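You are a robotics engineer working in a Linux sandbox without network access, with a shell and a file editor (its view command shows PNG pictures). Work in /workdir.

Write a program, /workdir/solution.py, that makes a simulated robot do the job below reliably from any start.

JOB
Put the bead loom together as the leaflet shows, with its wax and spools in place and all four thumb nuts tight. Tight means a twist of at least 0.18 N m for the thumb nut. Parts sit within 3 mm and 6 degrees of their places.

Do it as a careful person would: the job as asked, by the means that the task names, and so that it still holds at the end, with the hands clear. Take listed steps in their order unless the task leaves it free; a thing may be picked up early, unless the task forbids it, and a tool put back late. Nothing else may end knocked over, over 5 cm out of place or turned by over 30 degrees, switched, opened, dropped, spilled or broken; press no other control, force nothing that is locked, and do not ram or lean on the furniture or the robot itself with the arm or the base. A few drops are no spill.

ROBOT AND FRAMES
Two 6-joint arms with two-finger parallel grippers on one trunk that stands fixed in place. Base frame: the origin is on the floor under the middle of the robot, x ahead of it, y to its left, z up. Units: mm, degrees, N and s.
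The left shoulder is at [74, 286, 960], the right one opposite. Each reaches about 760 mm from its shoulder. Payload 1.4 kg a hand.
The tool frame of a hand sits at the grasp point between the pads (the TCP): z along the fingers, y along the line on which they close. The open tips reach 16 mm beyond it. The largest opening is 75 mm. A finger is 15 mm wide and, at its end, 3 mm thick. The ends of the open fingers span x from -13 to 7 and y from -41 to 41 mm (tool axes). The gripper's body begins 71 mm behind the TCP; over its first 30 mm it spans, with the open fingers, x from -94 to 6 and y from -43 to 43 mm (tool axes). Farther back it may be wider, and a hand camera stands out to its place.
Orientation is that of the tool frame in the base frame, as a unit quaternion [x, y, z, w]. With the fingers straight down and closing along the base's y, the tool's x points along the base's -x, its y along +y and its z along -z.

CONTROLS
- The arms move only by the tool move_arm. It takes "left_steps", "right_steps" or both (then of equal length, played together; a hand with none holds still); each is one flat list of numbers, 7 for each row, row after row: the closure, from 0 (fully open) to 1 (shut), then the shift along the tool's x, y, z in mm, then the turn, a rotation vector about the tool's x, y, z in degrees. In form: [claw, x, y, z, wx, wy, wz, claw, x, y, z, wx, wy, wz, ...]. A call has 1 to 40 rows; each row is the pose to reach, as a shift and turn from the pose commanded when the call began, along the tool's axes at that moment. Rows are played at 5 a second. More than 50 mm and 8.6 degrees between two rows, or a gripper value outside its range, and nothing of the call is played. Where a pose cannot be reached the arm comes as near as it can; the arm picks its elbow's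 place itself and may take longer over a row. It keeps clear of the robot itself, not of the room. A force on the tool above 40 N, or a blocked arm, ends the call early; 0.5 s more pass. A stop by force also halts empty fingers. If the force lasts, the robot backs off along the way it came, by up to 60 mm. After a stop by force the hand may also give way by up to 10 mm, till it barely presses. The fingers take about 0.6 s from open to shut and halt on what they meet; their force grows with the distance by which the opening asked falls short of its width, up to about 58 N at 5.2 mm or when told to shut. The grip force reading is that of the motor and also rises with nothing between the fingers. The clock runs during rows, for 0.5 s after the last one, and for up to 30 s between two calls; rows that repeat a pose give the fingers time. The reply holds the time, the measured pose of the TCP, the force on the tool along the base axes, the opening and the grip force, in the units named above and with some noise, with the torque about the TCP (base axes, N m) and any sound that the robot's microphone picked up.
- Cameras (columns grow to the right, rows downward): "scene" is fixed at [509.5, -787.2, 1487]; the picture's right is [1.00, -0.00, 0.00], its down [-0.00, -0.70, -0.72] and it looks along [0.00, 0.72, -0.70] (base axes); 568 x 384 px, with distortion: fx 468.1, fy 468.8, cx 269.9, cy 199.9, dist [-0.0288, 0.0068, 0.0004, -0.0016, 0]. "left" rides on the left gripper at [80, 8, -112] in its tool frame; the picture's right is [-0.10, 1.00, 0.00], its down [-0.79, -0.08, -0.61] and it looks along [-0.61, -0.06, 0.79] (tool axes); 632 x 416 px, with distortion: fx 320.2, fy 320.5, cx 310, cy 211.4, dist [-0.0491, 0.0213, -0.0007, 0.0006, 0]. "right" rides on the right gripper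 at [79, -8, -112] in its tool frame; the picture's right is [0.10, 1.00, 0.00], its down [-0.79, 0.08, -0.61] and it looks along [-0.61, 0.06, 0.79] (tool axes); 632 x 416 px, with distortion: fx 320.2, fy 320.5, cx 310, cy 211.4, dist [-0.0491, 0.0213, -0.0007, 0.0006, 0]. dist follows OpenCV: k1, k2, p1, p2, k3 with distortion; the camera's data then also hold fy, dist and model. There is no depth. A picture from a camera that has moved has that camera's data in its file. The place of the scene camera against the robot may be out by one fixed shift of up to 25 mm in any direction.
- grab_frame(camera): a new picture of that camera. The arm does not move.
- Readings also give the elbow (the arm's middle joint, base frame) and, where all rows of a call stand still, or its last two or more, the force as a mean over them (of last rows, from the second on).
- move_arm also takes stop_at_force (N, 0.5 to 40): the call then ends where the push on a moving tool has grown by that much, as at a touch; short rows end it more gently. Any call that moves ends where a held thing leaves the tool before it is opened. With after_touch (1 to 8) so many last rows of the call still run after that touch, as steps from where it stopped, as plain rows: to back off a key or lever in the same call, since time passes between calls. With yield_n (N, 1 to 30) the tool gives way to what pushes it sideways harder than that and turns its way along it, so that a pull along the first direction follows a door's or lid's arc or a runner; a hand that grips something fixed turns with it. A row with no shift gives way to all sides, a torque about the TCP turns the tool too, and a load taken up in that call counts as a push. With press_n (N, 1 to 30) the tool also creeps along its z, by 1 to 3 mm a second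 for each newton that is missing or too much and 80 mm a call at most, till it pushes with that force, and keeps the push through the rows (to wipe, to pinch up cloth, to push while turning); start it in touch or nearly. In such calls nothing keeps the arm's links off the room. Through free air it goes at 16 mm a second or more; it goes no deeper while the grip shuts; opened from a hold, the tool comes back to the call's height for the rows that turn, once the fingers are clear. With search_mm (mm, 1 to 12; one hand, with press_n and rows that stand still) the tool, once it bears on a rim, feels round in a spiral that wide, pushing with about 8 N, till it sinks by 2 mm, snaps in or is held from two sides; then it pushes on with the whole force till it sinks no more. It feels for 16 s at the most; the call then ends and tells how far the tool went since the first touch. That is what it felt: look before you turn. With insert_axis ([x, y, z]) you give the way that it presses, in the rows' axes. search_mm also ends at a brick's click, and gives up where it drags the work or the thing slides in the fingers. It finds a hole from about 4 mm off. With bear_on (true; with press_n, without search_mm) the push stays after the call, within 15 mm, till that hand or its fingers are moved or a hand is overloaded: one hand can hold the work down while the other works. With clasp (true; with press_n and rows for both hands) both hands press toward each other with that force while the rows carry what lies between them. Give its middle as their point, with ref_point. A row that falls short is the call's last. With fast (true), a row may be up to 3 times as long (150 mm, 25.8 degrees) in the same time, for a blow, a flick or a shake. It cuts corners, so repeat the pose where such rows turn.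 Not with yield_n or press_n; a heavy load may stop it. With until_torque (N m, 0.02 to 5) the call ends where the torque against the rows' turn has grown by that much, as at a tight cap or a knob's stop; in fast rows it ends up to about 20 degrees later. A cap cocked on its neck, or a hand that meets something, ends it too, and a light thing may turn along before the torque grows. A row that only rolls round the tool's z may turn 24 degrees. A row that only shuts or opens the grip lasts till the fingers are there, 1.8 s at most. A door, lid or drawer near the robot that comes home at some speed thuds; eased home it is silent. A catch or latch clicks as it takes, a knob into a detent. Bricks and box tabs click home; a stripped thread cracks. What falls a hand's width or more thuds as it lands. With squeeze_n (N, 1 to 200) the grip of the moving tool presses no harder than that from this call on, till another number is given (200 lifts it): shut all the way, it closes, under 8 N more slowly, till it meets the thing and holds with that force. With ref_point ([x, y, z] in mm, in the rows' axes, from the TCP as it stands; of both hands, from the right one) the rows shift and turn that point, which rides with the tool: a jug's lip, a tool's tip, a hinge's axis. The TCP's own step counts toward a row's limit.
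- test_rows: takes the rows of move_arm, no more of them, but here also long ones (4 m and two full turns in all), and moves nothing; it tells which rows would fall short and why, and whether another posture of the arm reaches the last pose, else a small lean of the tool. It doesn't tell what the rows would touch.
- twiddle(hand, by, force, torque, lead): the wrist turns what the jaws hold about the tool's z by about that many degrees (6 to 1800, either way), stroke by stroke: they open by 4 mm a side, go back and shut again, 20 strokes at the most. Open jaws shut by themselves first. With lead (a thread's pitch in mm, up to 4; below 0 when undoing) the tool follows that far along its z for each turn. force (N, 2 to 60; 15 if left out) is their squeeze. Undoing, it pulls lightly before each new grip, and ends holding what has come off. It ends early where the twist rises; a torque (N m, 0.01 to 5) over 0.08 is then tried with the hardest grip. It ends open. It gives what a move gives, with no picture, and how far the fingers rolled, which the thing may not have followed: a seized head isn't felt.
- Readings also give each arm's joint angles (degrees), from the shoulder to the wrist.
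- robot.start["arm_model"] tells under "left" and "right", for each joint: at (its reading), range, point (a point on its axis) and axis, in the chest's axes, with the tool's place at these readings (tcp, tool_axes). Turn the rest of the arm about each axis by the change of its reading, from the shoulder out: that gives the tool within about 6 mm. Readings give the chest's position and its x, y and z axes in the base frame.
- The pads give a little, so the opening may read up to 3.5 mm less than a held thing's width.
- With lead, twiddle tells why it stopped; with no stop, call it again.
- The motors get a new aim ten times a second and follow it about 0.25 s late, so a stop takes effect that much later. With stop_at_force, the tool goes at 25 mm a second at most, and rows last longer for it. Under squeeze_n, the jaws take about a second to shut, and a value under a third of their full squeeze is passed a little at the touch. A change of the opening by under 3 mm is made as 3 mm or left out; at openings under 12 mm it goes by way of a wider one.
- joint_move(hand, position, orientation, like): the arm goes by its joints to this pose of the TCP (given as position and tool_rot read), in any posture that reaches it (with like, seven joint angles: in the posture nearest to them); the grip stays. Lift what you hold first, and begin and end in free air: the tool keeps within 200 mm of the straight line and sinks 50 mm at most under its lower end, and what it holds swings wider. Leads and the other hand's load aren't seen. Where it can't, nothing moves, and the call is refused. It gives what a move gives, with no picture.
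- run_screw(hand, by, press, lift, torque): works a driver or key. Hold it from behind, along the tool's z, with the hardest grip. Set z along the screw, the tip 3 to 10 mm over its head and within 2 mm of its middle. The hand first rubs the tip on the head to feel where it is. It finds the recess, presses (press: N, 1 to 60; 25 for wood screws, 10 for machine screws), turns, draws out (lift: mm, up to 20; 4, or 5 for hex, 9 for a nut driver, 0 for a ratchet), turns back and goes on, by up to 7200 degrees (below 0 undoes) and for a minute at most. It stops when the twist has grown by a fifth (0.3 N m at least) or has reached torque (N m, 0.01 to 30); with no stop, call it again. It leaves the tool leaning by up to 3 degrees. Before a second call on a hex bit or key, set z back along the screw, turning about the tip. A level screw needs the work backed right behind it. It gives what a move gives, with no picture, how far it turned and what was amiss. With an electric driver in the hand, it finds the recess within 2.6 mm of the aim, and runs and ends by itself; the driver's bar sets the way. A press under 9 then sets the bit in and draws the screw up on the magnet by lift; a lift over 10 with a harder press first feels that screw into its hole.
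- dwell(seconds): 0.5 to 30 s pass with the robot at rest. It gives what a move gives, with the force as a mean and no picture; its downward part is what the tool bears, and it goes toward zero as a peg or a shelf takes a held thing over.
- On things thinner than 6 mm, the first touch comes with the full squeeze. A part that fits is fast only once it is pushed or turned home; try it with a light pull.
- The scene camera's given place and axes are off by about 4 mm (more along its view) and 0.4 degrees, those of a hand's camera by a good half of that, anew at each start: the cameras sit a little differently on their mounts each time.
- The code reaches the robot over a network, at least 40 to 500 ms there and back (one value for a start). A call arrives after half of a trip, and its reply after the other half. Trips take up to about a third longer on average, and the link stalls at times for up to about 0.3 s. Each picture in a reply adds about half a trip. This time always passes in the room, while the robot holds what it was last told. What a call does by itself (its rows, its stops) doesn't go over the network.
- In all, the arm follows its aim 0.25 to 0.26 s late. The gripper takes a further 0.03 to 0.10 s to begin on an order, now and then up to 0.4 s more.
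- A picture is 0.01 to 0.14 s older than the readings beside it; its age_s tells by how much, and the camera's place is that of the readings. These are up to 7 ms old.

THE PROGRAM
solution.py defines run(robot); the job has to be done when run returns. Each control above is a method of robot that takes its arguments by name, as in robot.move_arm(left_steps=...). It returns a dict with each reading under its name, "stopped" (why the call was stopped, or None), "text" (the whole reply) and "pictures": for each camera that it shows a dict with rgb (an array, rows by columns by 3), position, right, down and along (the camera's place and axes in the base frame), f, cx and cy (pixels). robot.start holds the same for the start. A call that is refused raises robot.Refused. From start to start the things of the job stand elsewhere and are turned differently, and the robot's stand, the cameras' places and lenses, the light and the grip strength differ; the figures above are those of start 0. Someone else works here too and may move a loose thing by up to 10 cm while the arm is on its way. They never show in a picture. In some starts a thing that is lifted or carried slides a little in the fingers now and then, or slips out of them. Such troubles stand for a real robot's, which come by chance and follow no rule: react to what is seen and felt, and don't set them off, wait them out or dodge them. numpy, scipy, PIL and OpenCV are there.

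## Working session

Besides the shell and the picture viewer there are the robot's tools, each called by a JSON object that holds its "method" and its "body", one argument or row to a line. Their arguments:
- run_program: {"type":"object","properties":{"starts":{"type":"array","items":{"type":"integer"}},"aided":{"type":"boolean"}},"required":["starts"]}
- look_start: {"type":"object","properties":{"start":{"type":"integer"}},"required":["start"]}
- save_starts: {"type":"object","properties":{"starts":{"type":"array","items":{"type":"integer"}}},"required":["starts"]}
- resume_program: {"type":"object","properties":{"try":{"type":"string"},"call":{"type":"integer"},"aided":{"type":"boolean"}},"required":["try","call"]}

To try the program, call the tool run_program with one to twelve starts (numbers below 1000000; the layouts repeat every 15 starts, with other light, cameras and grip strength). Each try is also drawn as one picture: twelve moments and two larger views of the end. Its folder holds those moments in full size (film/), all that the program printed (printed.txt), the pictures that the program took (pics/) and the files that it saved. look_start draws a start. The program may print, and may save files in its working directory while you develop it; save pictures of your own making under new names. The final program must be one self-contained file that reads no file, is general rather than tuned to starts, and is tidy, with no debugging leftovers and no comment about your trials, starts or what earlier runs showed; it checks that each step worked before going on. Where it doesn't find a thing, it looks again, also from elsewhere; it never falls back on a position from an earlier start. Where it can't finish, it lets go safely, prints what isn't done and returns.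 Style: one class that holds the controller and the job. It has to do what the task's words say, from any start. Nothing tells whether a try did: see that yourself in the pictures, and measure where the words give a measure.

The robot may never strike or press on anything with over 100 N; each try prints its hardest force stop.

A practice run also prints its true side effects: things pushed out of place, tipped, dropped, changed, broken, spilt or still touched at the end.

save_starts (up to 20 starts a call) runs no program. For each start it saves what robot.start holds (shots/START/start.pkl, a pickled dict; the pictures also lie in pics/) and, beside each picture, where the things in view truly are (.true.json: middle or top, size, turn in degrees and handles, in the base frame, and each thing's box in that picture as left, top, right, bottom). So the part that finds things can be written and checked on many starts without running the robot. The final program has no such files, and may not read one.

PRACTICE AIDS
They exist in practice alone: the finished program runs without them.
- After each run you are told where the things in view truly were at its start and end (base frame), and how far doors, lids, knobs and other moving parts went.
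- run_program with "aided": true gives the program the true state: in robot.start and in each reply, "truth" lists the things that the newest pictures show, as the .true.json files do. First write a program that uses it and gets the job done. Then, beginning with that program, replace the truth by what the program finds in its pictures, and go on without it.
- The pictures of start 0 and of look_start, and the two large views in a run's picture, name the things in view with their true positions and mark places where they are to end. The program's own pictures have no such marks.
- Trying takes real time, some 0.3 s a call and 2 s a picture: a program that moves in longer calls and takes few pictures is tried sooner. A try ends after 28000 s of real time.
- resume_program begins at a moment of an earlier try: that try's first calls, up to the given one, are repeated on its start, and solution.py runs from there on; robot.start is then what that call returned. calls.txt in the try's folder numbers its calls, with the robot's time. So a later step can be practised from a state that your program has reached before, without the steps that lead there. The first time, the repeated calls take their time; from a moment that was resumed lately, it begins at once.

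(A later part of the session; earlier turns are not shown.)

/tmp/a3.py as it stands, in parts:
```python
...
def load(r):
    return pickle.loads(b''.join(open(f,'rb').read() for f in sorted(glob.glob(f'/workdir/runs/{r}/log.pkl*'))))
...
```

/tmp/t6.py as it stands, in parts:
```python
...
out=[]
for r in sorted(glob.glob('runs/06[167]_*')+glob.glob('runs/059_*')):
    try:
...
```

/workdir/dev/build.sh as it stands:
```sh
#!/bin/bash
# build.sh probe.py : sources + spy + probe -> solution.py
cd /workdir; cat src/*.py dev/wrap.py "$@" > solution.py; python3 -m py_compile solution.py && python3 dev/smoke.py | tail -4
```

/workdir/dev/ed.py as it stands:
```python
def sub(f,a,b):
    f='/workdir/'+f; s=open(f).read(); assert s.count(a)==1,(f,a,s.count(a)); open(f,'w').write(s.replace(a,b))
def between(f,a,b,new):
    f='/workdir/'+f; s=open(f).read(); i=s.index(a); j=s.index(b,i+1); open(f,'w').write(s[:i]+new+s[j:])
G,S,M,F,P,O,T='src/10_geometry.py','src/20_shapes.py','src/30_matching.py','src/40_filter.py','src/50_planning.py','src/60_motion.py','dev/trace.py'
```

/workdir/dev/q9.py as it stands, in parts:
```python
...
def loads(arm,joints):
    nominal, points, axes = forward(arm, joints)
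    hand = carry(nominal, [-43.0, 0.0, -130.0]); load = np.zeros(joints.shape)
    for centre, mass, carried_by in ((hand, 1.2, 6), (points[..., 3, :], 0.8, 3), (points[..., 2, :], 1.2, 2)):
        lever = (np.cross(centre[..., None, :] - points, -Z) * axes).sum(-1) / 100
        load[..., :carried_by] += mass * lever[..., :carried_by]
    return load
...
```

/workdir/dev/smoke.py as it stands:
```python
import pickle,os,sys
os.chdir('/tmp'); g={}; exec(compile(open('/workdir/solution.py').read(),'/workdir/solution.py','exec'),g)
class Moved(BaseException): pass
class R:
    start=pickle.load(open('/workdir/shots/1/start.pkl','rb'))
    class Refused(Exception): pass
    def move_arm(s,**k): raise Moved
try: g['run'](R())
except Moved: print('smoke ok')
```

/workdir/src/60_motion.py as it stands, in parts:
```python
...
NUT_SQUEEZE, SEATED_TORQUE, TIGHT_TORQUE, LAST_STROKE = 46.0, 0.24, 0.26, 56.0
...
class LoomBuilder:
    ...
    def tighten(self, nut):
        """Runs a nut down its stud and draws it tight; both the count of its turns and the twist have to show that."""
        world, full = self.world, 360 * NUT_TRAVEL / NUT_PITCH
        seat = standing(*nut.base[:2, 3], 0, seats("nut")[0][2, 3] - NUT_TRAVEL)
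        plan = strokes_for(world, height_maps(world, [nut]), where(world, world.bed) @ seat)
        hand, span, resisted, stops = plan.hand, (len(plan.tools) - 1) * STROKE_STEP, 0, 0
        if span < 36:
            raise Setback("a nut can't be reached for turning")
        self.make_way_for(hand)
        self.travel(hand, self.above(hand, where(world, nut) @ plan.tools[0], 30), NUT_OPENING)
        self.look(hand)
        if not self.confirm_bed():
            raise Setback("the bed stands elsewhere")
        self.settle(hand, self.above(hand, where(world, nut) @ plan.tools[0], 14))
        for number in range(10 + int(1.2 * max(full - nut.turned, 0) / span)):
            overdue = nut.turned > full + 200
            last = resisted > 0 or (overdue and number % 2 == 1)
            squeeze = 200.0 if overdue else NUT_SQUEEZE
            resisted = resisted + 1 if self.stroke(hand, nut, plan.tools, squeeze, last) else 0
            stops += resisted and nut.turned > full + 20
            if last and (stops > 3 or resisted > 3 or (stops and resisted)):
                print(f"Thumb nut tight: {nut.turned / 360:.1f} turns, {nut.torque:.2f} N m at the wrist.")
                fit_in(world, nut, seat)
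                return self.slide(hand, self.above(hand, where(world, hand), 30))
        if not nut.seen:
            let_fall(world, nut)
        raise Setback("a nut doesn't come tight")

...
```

```bash
cd /workdir; grep -il "crack\|strip" runs/*/printed.txt runs/*/trace.txt 2>/dev/null | head; for r in $(ls runs | cut -c1-3 | sort -u); do d=$(ls -d runs/${r}_* | head -1); p=$(cat runs/${r}_*/trace.txt runs/${r}_*/printed.txt 2>/dev/null | grep -o "PAST SEAT [0-9.-]*" | awk '$3!=""{printf "%d\n",$3}' | sort -n | tr '\n' ' '); [ -n "$p" ] && echo "$r $(grep -h -m1 'NUT_SQUEEZE.*=\|^LAST_SQ\|TIGHT_SQUEEZE.*=' $d/solution.py | cut -c1-110) :: $(echo $p | cut -c1-60) ... $(echo $p | rev | cut -c1-24 | rev)"; done; ls *.md notes* 2>/dev/null
```

```text
019 NUT_SQUEEZE, SEATED_TORQUE, TIGHT_TORQUE, LAST_STROKE = 46.0, 0.24, 0.28, 56.0 :: -162 -162 -74 -74 -62 -62 -2 -2 0 0 26 26 27 27 29 29 64 64  ... 
022 NUT_SQUEEZE, SEATED_TORQUE, TIGHT_TORQUE, LAST_STROKE = 46.0, 0.24, 0.26, 56.0 :: -75 -75 110 110 114 114 122 122 ... 
023 NUT_SQUEEZE, SEATED_TORQUE, TIGHT_TORQUE, LAST_STROKE = 46.0, 0.24, 0.26, 56.0 :: -107 -107 100 100 109 109 110 110 111 111 117 117 118 118 12 ... 
024 NUT_SQUEEZE, SEATED_TORQUE, TIGHT_TORQUE, LAST_STROKE = 46.0, 0.24, 0.26, 56.0 :: -144 -144 0 0 86 86 96 96 104 104 105 105 108 108 109 109 11 ... 
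025 NUT_SQUEEZE, SEATED_TORQUE, TIGHT_TORQUE, LAST_STROKE = 46.0, 0.24, 0.26, 56.0 :: 20 20 30 30 ... 
026 NUT_SQUEEZE, SEATED_TORQUE, TIGHT_TORQUE, LAST_STROKE = 46.0, 0.24, 0.26, 56.0 :: 26 26 ... 
027 NUT_SQUEEZE, SEATED_TORQUE, TIGHT_TORQUE, LAST_STROKE = 46.0, 0.24, 0.26, 56.0 :: -138 -138 -137 -137 -136 -136 -136 -136 -134 -134 -128 -128  ... 
028 NUT_SQUEEZE, SEATED_TORQUE, TIGHT_TORQUE, LAST_STROKE = 46.0, 0.24, 0.26, 56.0 :: -137 -135 -134 -134 -133 -133 -133 -129 -127 -127 -125 -125  ... 
031 NUT_SQUEEZE, SEATED_TORQUE, TIGHT_TORQUE, LAST_STROKE = 46.0, 0.24, 0.26, 56.0 :: -134 -133 -133 -133 -131 -130 -129 -128 -125 -125 -124 -124  ... 
035 NUT_SQUEEZE, SEATED_TORQUE, TIGHT_TORQUE, LAST_STROKE = 46.0, 0.24, 0.26, 56.0 :: -128 30 ... 
042 NUT_SQUEEZE, SEATED_TORQUE, TIGHT_TORQUE, LAST_STROKE = 46.0, 0.24, 0.26, 56.0 :: -134 -127 -125 117 ... 
043 NUT_SQUEEZE, SEATED_TORQUE, TIGHT_TORQUE, LAST_STROKE = 46.0, 0.24, 0.26, 56.0 :: -139 -138 -134 -134 -133 -133 -132 -131 -131 -129 -129 -128  ... 
044 NUT_SQUEEZE, SEATED_TORQUE, TIGHT_TORQUE, LAST_STROKE = 46.0, 0.24, 0.26, 56.0 :: 22 22 23 23 24 25 25 26 26 27 27 27 27 27 27 28 28 28 28 28  ... 
047 NUT_SQUEEZE, SEATED_TORQUE, TIGHT_TORQUE, LAST_STROKE = 46.0, 0.24, 0.26, 56.0 :: -133 -133 -132 -128 -125 -124 -124 126 ... 
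048 NUT_SQUEEZE, SEATED_TORQUE, TIGHT_TORQUE, LAST_STROKE = 46.0, 0.24, 0.26, 56.0 :: -132 -125 -119 119 ... 
053 NUT_SQUEEZE, SEATED_TORQUE, TIGHT_TORQUE, LAST_STROKE = 46.0, 0.24, 0.26, 56.0 :: 0 0 0 0 0 0 0 0 0 0 0 0 0 1 20 23 23 24 24 25 25 25 25 25 26 ... 
054 NUT_SQUEEZE, SEATED_TORQUE, TIGHT_TORQUE, LAST_STROKE = 46.0, 0.24, 0.26, 56.0 :: 29 ... 
055 NUT_SQUEEZE, SEATED_TORQUE, TIGHT_TORQUE, LAST_STROKE = 46.0, 0.24, 0.26, 56.0 :: 2 11 25 25 26 26 26 26 26 26 26 26 27 27 27 27 27 27 27 28 2 ... 
056 NUT_SQUEEZE, SEATED_TORQUE, TIGHT_TORQUE, LAST_STROKE = 46.0, 0.24, 0.26, 56.0 :: 21 21 22 23 23 25 25 25 25 25 26 27 27 27 27 28 28 28 28 28  ... 
057 NUT_SQUEEZE, SEATED_TORQUE, TIGHT_TORQUE, LAST_STROKE = 46.0, 0.24, 0.26, 56.0 :: -137 -125 -123 ... 
059 NUT_SQUEEZE, SEATED_TORQUE, TIGHT_TORQUE, LAST_STROKE = 46.0, 0.24, 0.26, 56.0 :: 21 22 22 23 23 24 24 25 25 25 25 26 26 26 26 26 26 26 28 28  ... 
060 NUT_SQUEEZE, SEATED_TORQUE, TIGHT_TORQUE, LAST_STROKE = 46.0, 0.24, 0.26, 56.0 :: 32 ... 
061 NUT_SQUEEZE, SEATED_TORQUE, TIGHT_TORQUE, LAST_STROKE = 46.0, 0.24, 0.26, 56.0 :: 0 1 1 1 1 22 23 24 24 25 25 25 25 25 26 26 26 26 27 27 27 28 ... 
062 NUT_SQUEEZE, SEATED_TORQUE, TIGHT_TORQUE, LAST_STROKE = 46.0, 0.24, 0.26, 56.0 :: 84 ... 
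063 NUT_SQUEEZE, SEATED_TORQUE, TIGHT_TORQUE, LAST_STROKE = 46.0, 0.24, 0.26, 56.0 :: 127 ... 
065 NUT_SQUEEZE, SEATED_TORQUE, TIGHT_TORQUE, LAST_STROKE = 46.0, 0.24, 0.26, 56.0 :: 1 ... 
066 NUT_SQUEEZE, SEATED_TORQUE, TIGHT_TORQUE, LAST_STROKE = 46.0, 0.24, 0.26, 56.0 :: 22 23 23 24 24 24 24 25 25 25 26 26 26 26 27 27 27 27 27 28  ... 
067 NUT_SQUEEZE, SEATED_TORQUE, TIGHT_TORQUE, LAST_STROKE = 46.0, 0.24, 0.26, 56.0 :: 22 22 24 25 25 25 25 26 26 26 27 27 27 27 27 27 27 27 27 28  ... bash: rev: command not found
bash: rev: command not found
bash: rev: command not found
bash: rev: command not found
bash: rev: command not found
bash: rev: command not found
bash: rev: command not found
bash: rev: command not found
bash: rev: command not found
bash: rev: command not found
bash: rev: command not found
bash: rev: command not found
bash: rev: command not found
bash: rev: command not found
bash: rev: command not found
bash: rev: command not found
bash: rev: command not found
bash: rev: command not found
bash: rev: command not found
bash: rev: command not found
bash: rev: command not found
bash: rev: command not found
bash: rev: command not found
bash: rev: command not found
bash: rev: command not found
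bash: rev: command not found
bash: rev: command not found
bash: rev: command not found
bash: rev: command not found
bash: rev: command not found
bash: rev: command not found
bash: rev: command not found
bash: rev: command not found
bash: rev: command not found
bash: rev: command not found
bash: rev: command not found
bash: rev: command not found
bash: rev: command not found
bash: rev: command not found
bash: rev: command not found
bash: rev: command not found
bash: rev: command not found
bash: rev: command not found
bash: rev: command not found
bash: rev: command not found
bash: rev: command not found
bash: rev: command not found
bash: rev: command not found
bash: rev: command not found
bash: rev: command not found
bash: rev: command not found
bash: rev: command not found
bash: rev: command not found
bash: rev: command not found
bash: rev: command not found
bash: rev: command not found
```

```bash
cd /workdir; cat > /tmp/t7.py <<'E'
import glob,re,pickle,sys,numpy as np
N=dict(pickle.load(open('/tmp/nuts.pkl','rb')))
for r in sorted(N,key=lambda r:np.median(N[r][:,0])):
    log=pickle.loads(b''.join(open(f,'rb').read() for f in sorted(glob.glob('runs/'+r+'/log.pkl*'))))[0]
    D={}
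    for n,k,rep in log:
        if k.get('squeeze_n') in (30,46,50,200):
            h='left' if 'left_steps' in k else 'right'
            if rep[h+'_grip_width']>10: D.setdefault(k['squeeze_n'],[]).append((rep[h+'_grasp_force'],rep[h+'_grip_width']))
    if 200 in D or len(sys.argv)>1 or hash(r)%1==0: print(r[9:],'%.0f'%np.median(N[r][:,0]),' '.join('%d:%.1f±%.1f'%(q,np.mean(np.array(v)[:,0]),np.std(np.array(v)[:,0]))+(' w%.1f'%np.median(np.array(v)[:,1]) if q in(46,200) else '') for q,v in sorted(D.items())))
E
python3 /tmp/t7.py
```

```text
134 22 30:28.2±2.9 46:42.9±0.4 w25.8 50:54.3±0.1
172 24 30:27.2±0.6 46:41.5±0.3 w25.7 50:47.0±0.7
163 24 30:27.4±1.0 46:41.1±0.4 w25.4 50:48.4±1.1
167 24 30:27.2±0.5 46:41.4±0.4 w25.5 50:50.0±0.7
176 24 30:27.8±0.9 46:40.7±0.4 w25.6 50:49.8±1.2
145 25 30:26.5±0.4 46:43.0±0.7 w25.7 50:46.7±1.6 200:55.7±0.0 w25.3
142 25 30:27.0±0.6 46:41.4±0.4 w25.6 50:47.0±1.1
138 26 30:27.2±1.3 46:41.4±0.4 w25.6 50:50.5±1.1
153 26 30:26.1±0.7 46:41.4±0.4 w25.6 50:50.5±0.2
165 26 30:26.5±0.6 46:44.6±0.6 w25.8 50:47.8±0.2
182 26 30:27.4±0.6 46:41.3±0.4 w25.4 50:49.2±0.0
140 26 30:30.5±0.3 46:45.8±0.5 w25.6 50:52.2±0.2
168 26 30:26.9±0.3 46:41.4±0.5 w25.6 50:49.9±0.6
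132 27 30:26.2±0.3 46:43.9±0.6 w25.7 50:47.2±0.6
137 27 30:27.9±0.3 46:41.3±0.4 w25.6 50:49.5±0.6
143 27 30:28.4±2.9 46:42.1±0.4 w25.5 50:53.0±0.1
173 27 30:30.1±2.3 46:42.0±0.4 w25.7 50:53.2±0.4
178 28 30:27.5±0.6 46:41.2±0.4 w25.6 50:48.0±1.2
180 28 30:26.7±0.5 46:44.3±0.9 w25.5 50:48.8±1.0
181 28 30:26.8±0.8 46:43.5±0.6 w25.5 50:45.2±0.9
186 28 30:29.4±0.3 46:50.1±0.3 w25.6 50:50.2±0.2
187 28 30:27.4±0.6 46:41.4±0.4 w25.6 50:47.6±0.9
150 28 30:26.5±0.6 46:44.3±0.8 w25.7 50:48.2±0.0
183 28 30:27.6±0.3 46:41.3±0.4 w25.6 50:49.8±0.9 200:59.8±0.0 w25.2
152 29 30:27.4±0.7 46:41.5±0.5 w25.7 50:50.0±0.8
136 30 30:25.8±0.2 46:43.4±0.7 w25.7 50:45.7±0.4
164 30 30:27.1±2.5 46:42.8±0.5 w25.5 50:54.1±0.1
170 30 30:30.3±0.3 46:45.7±0.6 w25.6 50:51.9±0.1
166 30 30:25.6±0.2 46:43.3±0.6 w25.5 50:44.5±0.1
175 30 30:26.2±0.1 46:43.2±0.6 w25.7 50:45.9±0.4
179 30 30:27.6±2.4 46:42.8±0.5 w25.7 50:54.2±0.1
135 31 30:26.8±0.6 46:44.6±0.8 w25.6 50:47.9±0.1
148 31 30:27.1±0.9 46:41.1±0.4 w25.5 50:47.4±1.2
146 32 30:26.9±0.5 46:40.7±0.4 w25.6 50:49.0±0.4 200:59.0±0.0 w25.3
177 32 30:26.1±0.5 46:43.8±0.7 w25.9 50:46.5±0.4
141 33 30:29.5±0.3 46:50.0±0.3 w25.6 50:49.9±0.2 200:50.0±0.1 w25.4
144 33 30:29.1±1.6 46:51.1±0.2 w25.5 50:51.1±0.4
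139 34 30:27.9±1.9 46:51.1±0.3 w25.5 50:51.3±0.1
185 34 30:30.4±0.1 46:45.7±0.6 w25.8 50:51.6±0.2
133 34 30:27.6±0.4 46:41.0±0.5 w25.5 50:49.1±2.9
171 34 30:28.9±1.7 46:50.1±0.3 w25.6 50:49.7±0.2
174 34 30:29.6±0.1 46:50.9±0.3 w25.6 50:50.8±0.0
169 35 30:28.0±1.8 46:51.1±0.3 w25.6 50:51.0±0.4
184 40 30:28.6±2.1 46:51.0±0.4 w25.5 50:50.7±0.0
```

```bash
cd /workdir/dev; rm -rf /tmp/src_070; cp -r ../src /tmp/src_070; python3 - <<'E'
from ed import *
sub(O,'NUT_SQUEEZE, SEATED_TORQUE, TIGHT_TORQUE, LAST_STROKE = 46.0, 0.24, 0.26, 56.0','NUT_SQUEEZE, FULL_SQUEEZE, SEATED_TORQUE, TIGHT_TORQUE, LAST_STROKE = 46.0, 200.0, 0.24, 0.26, 56.0')
sub(O,'squeeze = 200.0 if overdue else NUT_SQUEEZE','squeeze = FULL_SQUEEZE if last or overdue else NUT_SQUEEZE')
E
cd /workdir; cat dev/full.py; dev/build.sh dev/trace.py dev/full.py
```

```text
def main(robot): start_traced(robot).build()
real time 5 cpu 7
smoke ok
```

{"method": "run_program", "body": {
  "starts": [134,172,163,176,183,146,153,165],
  "aided": true
}}

```text
start 134: the program ran to its end; ended at 1447 s after 809 calls; force stops 0; side effects: none; picture: runs/074_start134/film.png
truly, at the start (base frame, mm): loom bed middle [455.0, 70.0, 784.0], turned -81.0 degrees; thread wax middle [551.0, -235.0, 750.0], turned 178.0 degrees; warp spool middle [357.0, -370.0, 760.0], turned -14.0 degrees; loom side middle [667.0, 314.0, 763.0], turned -95.0 degrees; warp roller middle [465.0, 362.0, 763.0], turned -92.0 degrees; comb bar middle [485.0, -183.0, 749.0], turned -93.0 degrees; warp spool middle [359.0, -283.0, 760.0], turned 103.0 degrees; loom side middle [645.0, -144.0, 763.0], turned -99.0 degrees; warp roller middle [464.0, 302.0, 763.0], turned -92.0 degrees; comb bar middle [550.0,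 -355.0, 749.0], turned 88.0 degrees; thumb nut middle [649.0, 30.0, 748.0], turned 119.0 degrees; thumb nut middle [310.0, 95.0, 748.0], turned -70.0 degrees; thumb nut middle [321.0, -184.0, 748.0], turned -107.0 degrees; thumb nut middle [307.0, -75.0, 748.0], turned -114.0 degrees; roller rest middle [464.0, 333.0, 753.0], turned -92.0 degrees
truly, at the end (base frame, mm): loom bed middle [453.0, 70.0, 784.0], turned -81.0 degrees; thread wax middle [453.0, 70.0, 768.0], turned -143.0 degrees; warp spool middle [461.0, 21.0, 778.0], turned -132.0 degrees; loom side middle [503.0, 77.0, 781.0], turned 99.0 degrees; warp roller middle [473.0, -46.0, 789.0], turned -81.0 degrees; comb bar middle [465.0, -9.0, 813.0], turned -81.0 degrees; warp spool middle [446.0, 118.0, 778.0], turned 83.0 degrees; loom side middle [404.0, 63.0, 781.0], turned -81.0 degrees; warp roller middle [437.0, 186.0, 789.0], turned -81.0 degrees; comb bar middle [442.0, 150.0, 813.0], turned 99.0 degrees; thumb nut middle [490.0, 157.0, 824.0], turned 80.0 degrees; thumb nut middle [391.0, 142.0, 824.0], turned 71.0 degrees; thumb nut middle [416.0, -17.0, 824.0], turned -89.0 degrees; thumb nut middle [514.0, -2.0, 824.0], turned -112.0 degrees; roller rest middle [464.0, 332.0, 753.0], turned -92.0 degrees
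[780] move_arm stopped in row 7 (left hand): the held thing left the tool; the commanded pose is now the measured one ['stopped in row 7 (left hand): 
The loom is assembled.
real time 2085 cpu 148

start 172: the program ran to its end; ended at 1405 s after 826 calls; force stops 0; side effects: none; picture: runs/074_start172/film.png
truly, at the start (base frame, mm): loom bed middle [454.0, 33.0, 784.0], turned 100.0 degrees; thread wax middle [411.0, -185.0, 750.0], turned 174.0 degrees; warp spool middle [314.0, -256.0, 760.0], turned -179.0 degrees; loom side middle [642.0, 334.0, 763.0], turned -90.0 degrees; warp roller middle [387.0, 318.0, 763.0], turned -95.0 degrees; comb bar middle [564.0, -342.0, 749.0], turned -87.0 degrees; warp spool middle [317.0, -130.0, 760.0], turned 138.0 degrees; loom side middle [598.0, -15.0, 763.0], turned 84.0 degrees; warp roller middle [382.0, 258.0, 763.0], turned -95.0 degrees; comb bar middle [612.0, -242.0, 749.0], turned 50.0 degrees; thumb nut middle [320.0, 88.0, 748.0], turned 180.0 degrees; thumb nut middle [540.0, 326.0, 748.0], turned -146.0 degrees; thumb nut middle [390.0, -248.0, 748.0], turned -107.0 degrees; thumb nut middle [661.0, -105.0, 748.0], turned 55.0 degrees; roller rest middle [385.0, 288.0, 753.0], turned -95.0 degrees
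truly, at the end (base frame, mm): loom bed middle [455.0, 34.0, 784.0], turned 100.0 degrees; thread wax middle [455.0, 34.0, 768.0], turned -169.0 degrees; warp spool middle [464.0, -15.0, 778.0], turned -89.0 degrees; loom side middle [505.0, 42.0, 781.0], turned 100.0 degrees; warp roller middle [476.0, -83.0, 789.0], turned -80.0 degrees; comb bar middle [468.0, -46.0, 813.0], turned -80.0 degrees; warp spool middle [446.0, 82.0, 778.0], turned -25.0 degrees; loom side middle [405.0, 24.0, 781.0], turned 100.0 degrees; warp roller middle [433.0, 149.0, 789.0], turned -80.0 degrees; comb bar middle [440.0, 112.0, 813.0], turned 100.0 degrees; thumb nut middle [391.0, 103.0, 824.0], turned 123.0 degrees; thumb nut middle [490.0, 121.0, 824.0], turned 159.0 degrees; thumb nut middle [420.0, -54.0, 824.0], turned 77.0 degrees; thumb nut middle [518.0, -36.0, 824.0], turned -13.0 degrees; roller rest middle [385.0, 288.0, 753.0], turned -95.0 degrees
[524] move_arm stopped in row 7 (left hand): the held thing left the tool; the commanded pose is now the measured one ['stopped in row 7 (left hand): 
The loom is assembled.
real time 2030 cpu 158

start 163: the program ran to its end; ended at 1102 s after 681 calls; force stops 0; side effects: none; picture: runs/074_start163/film.png
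truly, at the start (base frame, mm): loom bed middle [360.0, -210.0, 784.0], turned -90.0 degrees; thread wax middle [258.0, -476.0, 750.0], turned 11.0 degrees; warp spool middle [385.0, -558.0, 760.0], turned -30.0 degrees; loom side middle [537.0, -26.0, 763.0], turned 91.0 degrees; warp roller middle [298.0, 121.0, 763.0], turned -100.0 degrees; comb bar middle [397.0, -448.0, 749.0], turned 64.0 degrees; warp spool middle [255.0, -571.0, 760.0], turned 71.0 degrees; loom side middle [520.0, -321.0, 763.0], turned -94.0 degrees; warp roller middle [287.0, 62.0, 763.0], turned -100.0 degrees; comb bar middle [485.0, -563.0, 749.0], turned 177.0 degrees; thumb nut middle [241.0, -224.0, 748.0], turned -4.0 degrees; thumb nut middle [209.0, -410.0, 748.0], turned 148.0 degrees; thumb nut middle [217.0, -278.0, 748.0], turned 119.0 degrees; thumb nut middle [241.0, -148.0, 748.0], turned -104.0 degrees; roller rest middle [293.0, 92.0, 753.0], turned -100.0 degrees
truly, at the end (base frame, mm): loom bed middle [361.0, -210.0, 784.0], turned -90.0 degrees; thread wax middle [361.0, -210.0, 768.0], turned 41.0 degrees; warp spool middle [360.0, -161.0, 778.0], turned -130.0 degrees; loom side middle [311.0, -210.0, 781.0], turned 90.0 degrees; warp roller middle [360.0, -328.0, 789.0], turned -90.0 degrees; comb bar middle [360.0, -290.0, 813.0], turned 90.0 degrees; warp spool middle [361.0, -259.0, 778.0], turned -80.0 degrees; loom side middle [411.0, -210.0, 781.0], turned 90.0 degrees; comb bar middle [360.0, -130.0, 813.0], turned -90.0 degrees; thumb nut middle [411.0, -289.0, 824.0], turned -141.0 degrees; thumb nut middle [311.0, -130.0, 824.0], turned 61.0 degrees; thumb nut middle [311.0, -290.0, 824.0], turned -103.0 degrees; thumb nut middle [411.0, -129.0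, 824.0], turned 165.0 degrees; roller rest middle [292.0, 89.0, 753.0], turned -101.0 degrees
The loom is assembled.
real time 1694 cpu 142

start 176: the program ran to its end; ended at 1184 s after 720 calls; force stops 0; side effects: none; picture: runs/074_start176/film.png
truly, at the start (base frame, mm): loom bed middle [410.0, -10.0, 784.0], turned -90.0 degrees; thread wax middle [255.0, -15.0, 750.0], turned -139.0 degrees; warp spool middle [359.0, -344.0, 760.0], turned 79.0 degrees; loom side middle [579.0, 248.0, 763.0], turned 59.0 degrees; warp roller middle [330.0, 322.0, 763.0], turned -81.0 degrees; comb bar middle [357.0, -438.0, 749.0], turned -139.0 degrees; warp spool middle [246.0, -249.0, 760.0], turned 147.0 degrees; loom side middle [527.0, -259.0, 763.0], turned -97.0 degrees; warp roller middle [339.0, 263.0, 763.0], turned -81.0 degrees; comb bar middle [624.0, -253.0, 749.0], turned -164.0 degrees; thumb nut middle [267.0, -141.0, 748.0], turned -174.0 degrees; thumb nut middle [250.0, -194.0, 748.0], turned 87.0 degrees; thumb nut middle [429.0, -208.0, 748.0], turned 37.0 degrees; thumb nut middle [345.0, -235.0, 748.0], turned 144.0 degrees; roller rest middle [334.0, 293.0, 753.0], turned -81.0 degrees
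truly, at the end (base frame, mm): loom bed middle [411.0, -10.0, 784.0], turned -90.0 degrees; thread wax middle [411.0, -10.0, 768.0], turned 82.0 degrees; warp spool middle [411.0, -59.0, 778.0], turned 143.0 degrees; loom side middle [461.0, -10.0, 781.0], turned -91.0 degrees; warp roller middle [411.0, 108.0, 789.0], turned -91.0 degrees; comb bar middle [411.0, -89.0, 813.0], turned -90.0 degrees; warp spool middle [411.0, 39.0, 778.0], turned -15.0 degrees; loom side middle [361.0, -10.0, 781.0], turned -90.0 degrees; warp roller middle [410.0, -127.0, 789.0], turned -91.0 degrees; comb bar middle [411.0, 70.0, 813.0], turned -90.0 degrees; thumb nut middle [361.0, 70.0, 824.0], turned -170.0 degrees; thumb nut middle [461.0, 70.0, 824.0], turned -8.0 degrees; thumb nut middle [460.0, -90.0, 824.0], turned -174.0 degrees; thumb nut middle [360.0, -90.0, 824.0], turned -103.0 degrees; roller rest middle [334.0, 294.0, 753.0], turned -81.0 degrees
[384] move_arm stopped in row 7 (right hand): the held thing left the tool; the commanded pose is now the measured one ['stopped in row 7 (right hand)
Setback: the nut isn't where it was.
[714] move_arm None ["left hand out of reach, approached as far as the arm can: row 1 (row 1: the arm can't take that pose from this posture; short by
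The loom is assembled.
real time 1736 cpu 135

start 183: the program ran to its end; ended at 1504 s after 781 calls; force stops 0; side effects: none; picture: runs/074_start183/film.png
truly, at the start (base frame, mm): loom bed middle [462.0, 23.0, 784.0], turned 132.0 degrees; thread wax middle [494.0, -273.0, 750.0], turned -11.0 degrees; warp spool middle [313.0, -128.0, 760.0], turned 122.0 degrees; loom side middle [444.0, 218.0, 763.0], turned 144.0 degrees; warp roller middle [207.0, 233.0, 763.0], turned -57.0 degrees; comb bar middle [593.0, -210.0, 749.0], turned -35.0 degrees; warp spool middle [720.0, -207.0, 760.0], turned 71.0 degrees; loom side middle [660.0, -16.0, 763.0], turned -44.0 degrees; warp roller middle [240.0, 183.0, 763.0], turned -57.0 degrees; comb bar middle [651.0, -415.0, 749.0], turned -120.0 degrees; thumb nut middle [293.0, 16.0, 748.0], turned 124.0 degrees; thumb nut middle [287.0, -76.0, 748.0], turned 44.0 degrees; thumb nut middle [337.0, -21.0, 748.0], turned 59.0 degrees; thumb nut middle [373.0, -59.0, 748.0], turned 96.0 degrees; roller rest middle [223.0, 209.0, 753.0], turned -57.0 degrees
truly, at the end (base frame, mm): loom bed middle [462.0, 25.0, 784.0], turned 132.0 degrees; thread wax middle [462.0, 25.0, 768.0], turned 25.0 degrees; warp spool middle [429.0, 62.0, 778.0], turned 146.0 degrees; loom side middle [425.0, -10.0, 781.0], turned 132.0 degrees; warp roller middle [540.0, -64.0, 789.0], turned -48.0 degrees; comb bar middle [408.0, 84.0, 813.0], turned -48.0 degrees; warp spool middle [494.0, -12.0, 778.0], turned 71.0 degrees; loom side middle [500.0, 58.0, 781.0], turned -48.0 degrees; warp roller middle [384.0, 112.0, 789.0], turned -48.0 degrees; comb bar middle [515.0, -35.0, 813.0], turned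 -48.0 degrees; thumb nut middle [446.0, 118.0, 824.0], turned 65.0 degrees; thumb nut middle [478.0, -68.0, 824.0], turned -158.0 degrees; thumb nut middle [371.0, 51.0, 824.0], turned 36.0 degrees; thumb nut middle [553.0, -1.0, 824.0], turned 23.0 degrees; sealed bead pot middle [353.0, 651.0, 779.0], turned -45.0 degrees; sealed bead pot middle [424.0, 594.0, 779.0], turned -45.0 degrees
[157 313s]   NOTE looked again side 4 0.70
[272 554s]   LOWER FAILED
[763] move_arm stopped in row 7 (left hand): the held thing left the tool; the commanded pose is now the measured one ['stopped in row 7 (left hand): 
The loom is assembled.
real time 2110 cpu 170

start 146: the program ran to its end; ended at 1318 s after 733 calls; force stops 0; side effects: none; picture: runs/074_start146/film.png
truly, at the start (base frame, mm): loom bed middle [410.0, -10.0, 784.0], turned -90.0 degrees; thread wax middle [255.0, -15.0, 750.0], turned -139.0 degrees; warp spool middle [359.0, -344.0, 760.0], turned 79.0 degrees; loom side middle [579.0, 248.0, 763.0], turned 59.0 degrees; warp roller middle [330.0, 322.0, 763.0], turned -81.0 degrees; comb bar middle [357.0, -438.0, 749.0], turned -139.0 degrees; warp spool middle [246.0, -249.0, 760.0], turned 147.0 degrees; loom side middle [527.0, -259.0, 763.0], turned -97.0 degrees; warp roller middle [339.0, 263.0, 763.0], turned -81.0 degrees; comb bar middle [624.0, -253.0, 749.0], turned -164.0 degrees; thumb nut middle [267.0, -141.0, 748.0], turned -174.0 degrees; thumb nut middle [250.0, -194.0, 748.0], turned 87.0 degrees; thumb nut middle [429.0, -208.0, 748.0], turned 37.0 degrees; thumb nut middle [345.0, -235.0, 748.0], turned 144.0 degrees; roller rest middle [334.0, 293.0, 753.0], turned -81.0 degrees
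truly, at the end (base frame, mm): loom bed middle [410.0, -9.0, 784.0], turned -90.0 degrees; thread wax middle [410.0, -9.0, 768.0], turned -1.0 degrees; warp spool middle [410.0, -58.0, 778.0], turned 142.0 degrees; loom side middle [360.0, -10.0, 781.0], turned -90.0 degrees; warp roller middle [409.0, 108.0, 789.0], turned -90.0 degrees; comb bar middle [409.0, 70.0, 813.0], turned -90.0 degrees; warp spool middle [410.0, 40.0, 778.0], turned -15.0 degrees; loom side middle [460.0, -9.0, 781.0], turned -90.0 degrees; warp roller middle [411.0, -128.0, 789.0], turned -90.0 degrees; comb bar middle [409.0, -90.0, 813.0], turned -90.0 degrees; thumb nut middle [459.0, 71.0, 824.0], turned -156.0 degrees; thumb nut middle [359.0, 70.0, 824.0], turned -99.0 degrees; thumb nut middle [360.0, -90.0, 824.0], turned -177.0 degrees; thumb nut middle [460.0, -89.0, 824.0], turned -88.0 degrees; roller rest middle [334.0, 294.0, 753.0], turned -81.0 degrees
[216] move_arm stopped in row 5 (left hand): the held thing left the tool; the commanded pose is now the measured one ['stopped in row 5 (left hand): 
Setback: stopped in row 5 (left hand): the held thing left the tool.
Setback: the nut isn't where it was.
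[616] move_arm None ["left hand out of reach, approached as far as the arm can: row 1 (row 1: the arm can't take that pose from this posture; short by
The loom is assembled.
real time 1851 cpu 223

start 153: the program ran to its end; ended at 1513 s after 803 calls; force stops 0; side effects: none; picture: runs/074_start153/film.png
truly, at the start (base frame, mm): loom bed middle [462.0, 23.0, 784.0], turned 132.0 degrees; thread wax middle [494.0, -273.0, 750.0], turned -11.0 degrees; warp spool middle [313.0, -128.0, 760.0], turned 122.0 degrees; loom side middle [444.0, 217.0, 763.0], turned 144.0 degrees; warp roller middle [207.0, 233.0, 763.0], turned -57.0 degrees; comb bar middle [593.0, -210.0, 749.0], turned -35.0 degrees; warp spool middle [720.0, -208.0, 760.0], turned 71.0 degrees; loom side middle [660.0, -16.0, 763.0], turned -44.0 degrees; warp roller middle [240.0, 183.0, 763.0], turned -57.0 degrees; comb bar middle [650.0, -416.0, 749.0], turned -120.0 degrees; thumb nut middle [293.0, 16.0, 748.0], turned 124.0 degrees; thumb nut middle [287.0, -76.0, 748.0], turned 44.0 degrees; thumb nut middle [337.0, -21.0, 748.0], turned 59.0 degrees; thumb nut middle [373.0, -59.0, 748.0], turned 96.0 degrees; roller rest middle [223.0, 209.0, 753.0], turned -57.0 degrees
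truly, at the end (base frame, mm): loom bed middle [463.0, 23.0, 784.0], turned 131.0 degrees; thread wax middle [462.0, 23.0, 768.0], turned 25.0 degrees; loom side middle [426.0, -10.0, 781.0], turned 131.0 degrees; warp roller middle [540.0, -66.0, 789.0], turned -48.0 degrees; warp spool middle [495.0, -13.0, 778.0], turned 70.0 degrees; loom side middle [501.0, 56.0, 781.0], turned -48.0 degrees; comb bar middle [515.0, -38.0, 813.0], turned -48.0 degrees; thumb nut middle [553.0, -4.0, 824.0], turned -51.0 degrees; thumb nut middle [478.0, -70.0, 824.0], turned -120.0 degrees; sealed bead pot middle [354.0, 651.0, 779.0], turned -45.0 degrees; sealed bead pot middle [424.0, 594.0, 779.0], turned -45.0 degrees; roller rest middle [223.0, 209.0, 753.0], turned -57.0 degrees; sealed bead pot middle [170.0, 820.0, 779.0], turned -45.0 degrees
Setback: the nut isn't where it was.
The loom is assembled.
real time 2087 cpu 181

start 165: the program ran to its end; ended at 1623 s after 811 calls; force stops 0; side effects: none; picture: runs/074_start165/film.png
truly, at the start (base frame, mm): loom bed middle [443.0, -31.0, 784.0], turned -47.0 degrees; thread wax middle [547.0, -338.0, 750.0], turned -150.0 degrees; warp spool middle [621.0, -196.0, 760.0], turned -11.0 degrees; loom side middle [507.0, 104.0, 763.0], turned 126.0 degrees; warp roller middle [222.0, 193.0, 763.0], turned -70.0 degrees; comb bar middle [729.0, -364.0, 749.0], turned -179.0 degrees; warp spool middle [603.0, -286.0, 760.0], turned -105.0 degrees; loom side middle [540.0, 189.0, 763.0], turned -46.0 degrees; warp roller middle [243.0, 136.0, 763.0], turned -70.0 degrees; comb bar middle [671.0, -89.0, 749.0], turned -132.0 degrees; thumb nut middle [299.0, -42.0, 748.0], turned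 -47.0 degrees; thumb nut middle [310.0, -118.0, 748.0], turned 111.0 degrees; thumb nut middle [448.0, -235.0, 748.0], turned 70.0 degrees; thumb nut middle [760.0, -183.0, 748.0], turned -40.0 degrees; roller rest middle [232.0, 165.0, 753.0], turned -70.0 degrees
truly, at the end (base frame, mm): loom bed middle [442.0, -32.0, 784.0], turned -48.0 degrees; thread wax middle [441.0, -32.0, 768.0], turned -114.0 degrees; warp spool middle [474.0, -69.0, 778.0], turned 13.0 degrees; loom side middle [404.0, -67.0, 781.0], turned 132.0 degrees; warp roller middle [363.0, 55.0, 789.0], turned -48.0 degrees; comb bar middle [494.0, -92.0, 813.0], turned -48.0 degrees; warp spool middle [408.0, 4.0, 778.0], turned -69.0 degrees; loom side middle [479.0, 0.0, 781.0], turned -48.0 degrees; warp roller middle [520.0, -120.0, 789.0], turned -48.0 degrees; comb bar middle [388.0, 26.0, 813.0], turned -48.0 degrees; thumb nut middle [425.0, 60.0, 824.0], turned 98.0 degrees; thumb nut middle [351.0, -6.0, 824.0], turned -75.0 degrees; thumb nut middle [458.0, -125.0, 824.0], turned 31.0 degrees; thumb nut middle [532.0, -59.0, 824.0], turned -26.0 degrees; sealed bead pot middle [389.0, 615.0, 779.0], turned -45.0 degrees; sealed bead pot middle [460.0, 559.0, 779.0], turned -45.0 degrees
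The loom is assembled.
real time 2260 cpu 168
```

```bash
cd /workdir; cat src/*.py > solution.py; sed "s#glob.glob('runs/06\[167\]_\*')+glob.glob('runs/059_\*')#glob.glob('runs/074_*')#;s#/tmp/nuts.pkl#/tmp/nuts2.pkl#" /tmp/t6.py > /tmp/t8.py; python3 /tmp/t8.py; grep -il "crack" runs/074_*/trace.txt
```

```text
074_start134 past [32 31 33 34] grip 54 net 0.19 lasts [4 1 1 3]
074_start165 past [35 37 36 35] grip 58 net 0.32 lasts [1 3 3 1]
074_start146 past [34 36 37 37] grip 59 net 0.52 lasts [1 1 1 1]
074_start153 past [34 37 37 37] grip 60 net 0.35 lasts [1 1 1 1]
074_start176 past [39 38 37 36] grip 59 net 0.31 lasts [4 1 1 1]
074_start163 past [36 43 36 36] grip 60 net 0.26 lasts [1 1 1 1]
074_start172 past [35 48 35 35] grip 60 net 0.19 lasts [4 3 4 1]
074_start183 past [36 37 38 50] grip 60 net 0.39 lasts [1 1 1 1]
```

```bash
cd /workdir; cat src/*.py | cmp - solution.py && echo tidy-build; python3 dev/lint.py | cut -c1-80; python3 dev/smoke.py | tail -1; grep -n "open(\|truth\|pickle\|import " solution.py; cp solution.py /tmp/solution_075.py
```

```text
tidy-build
unused top ['run']
unused local build_shapes {'points'}
unused __init__
no docstring ['other_hand', 'unit', 'pose', 'shift', 'turn', 'inverse', 'standin
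long 0 of 2388
smoke ok
7:from contextlib import suppress
8:from itertools import permutations, product
9:from types import SimpleNamespace as Record
11:import cv2
12:import numpy as np
13:from scipy.spatial import KDTree
14:from scipy.spatial.transform import Rotation
```

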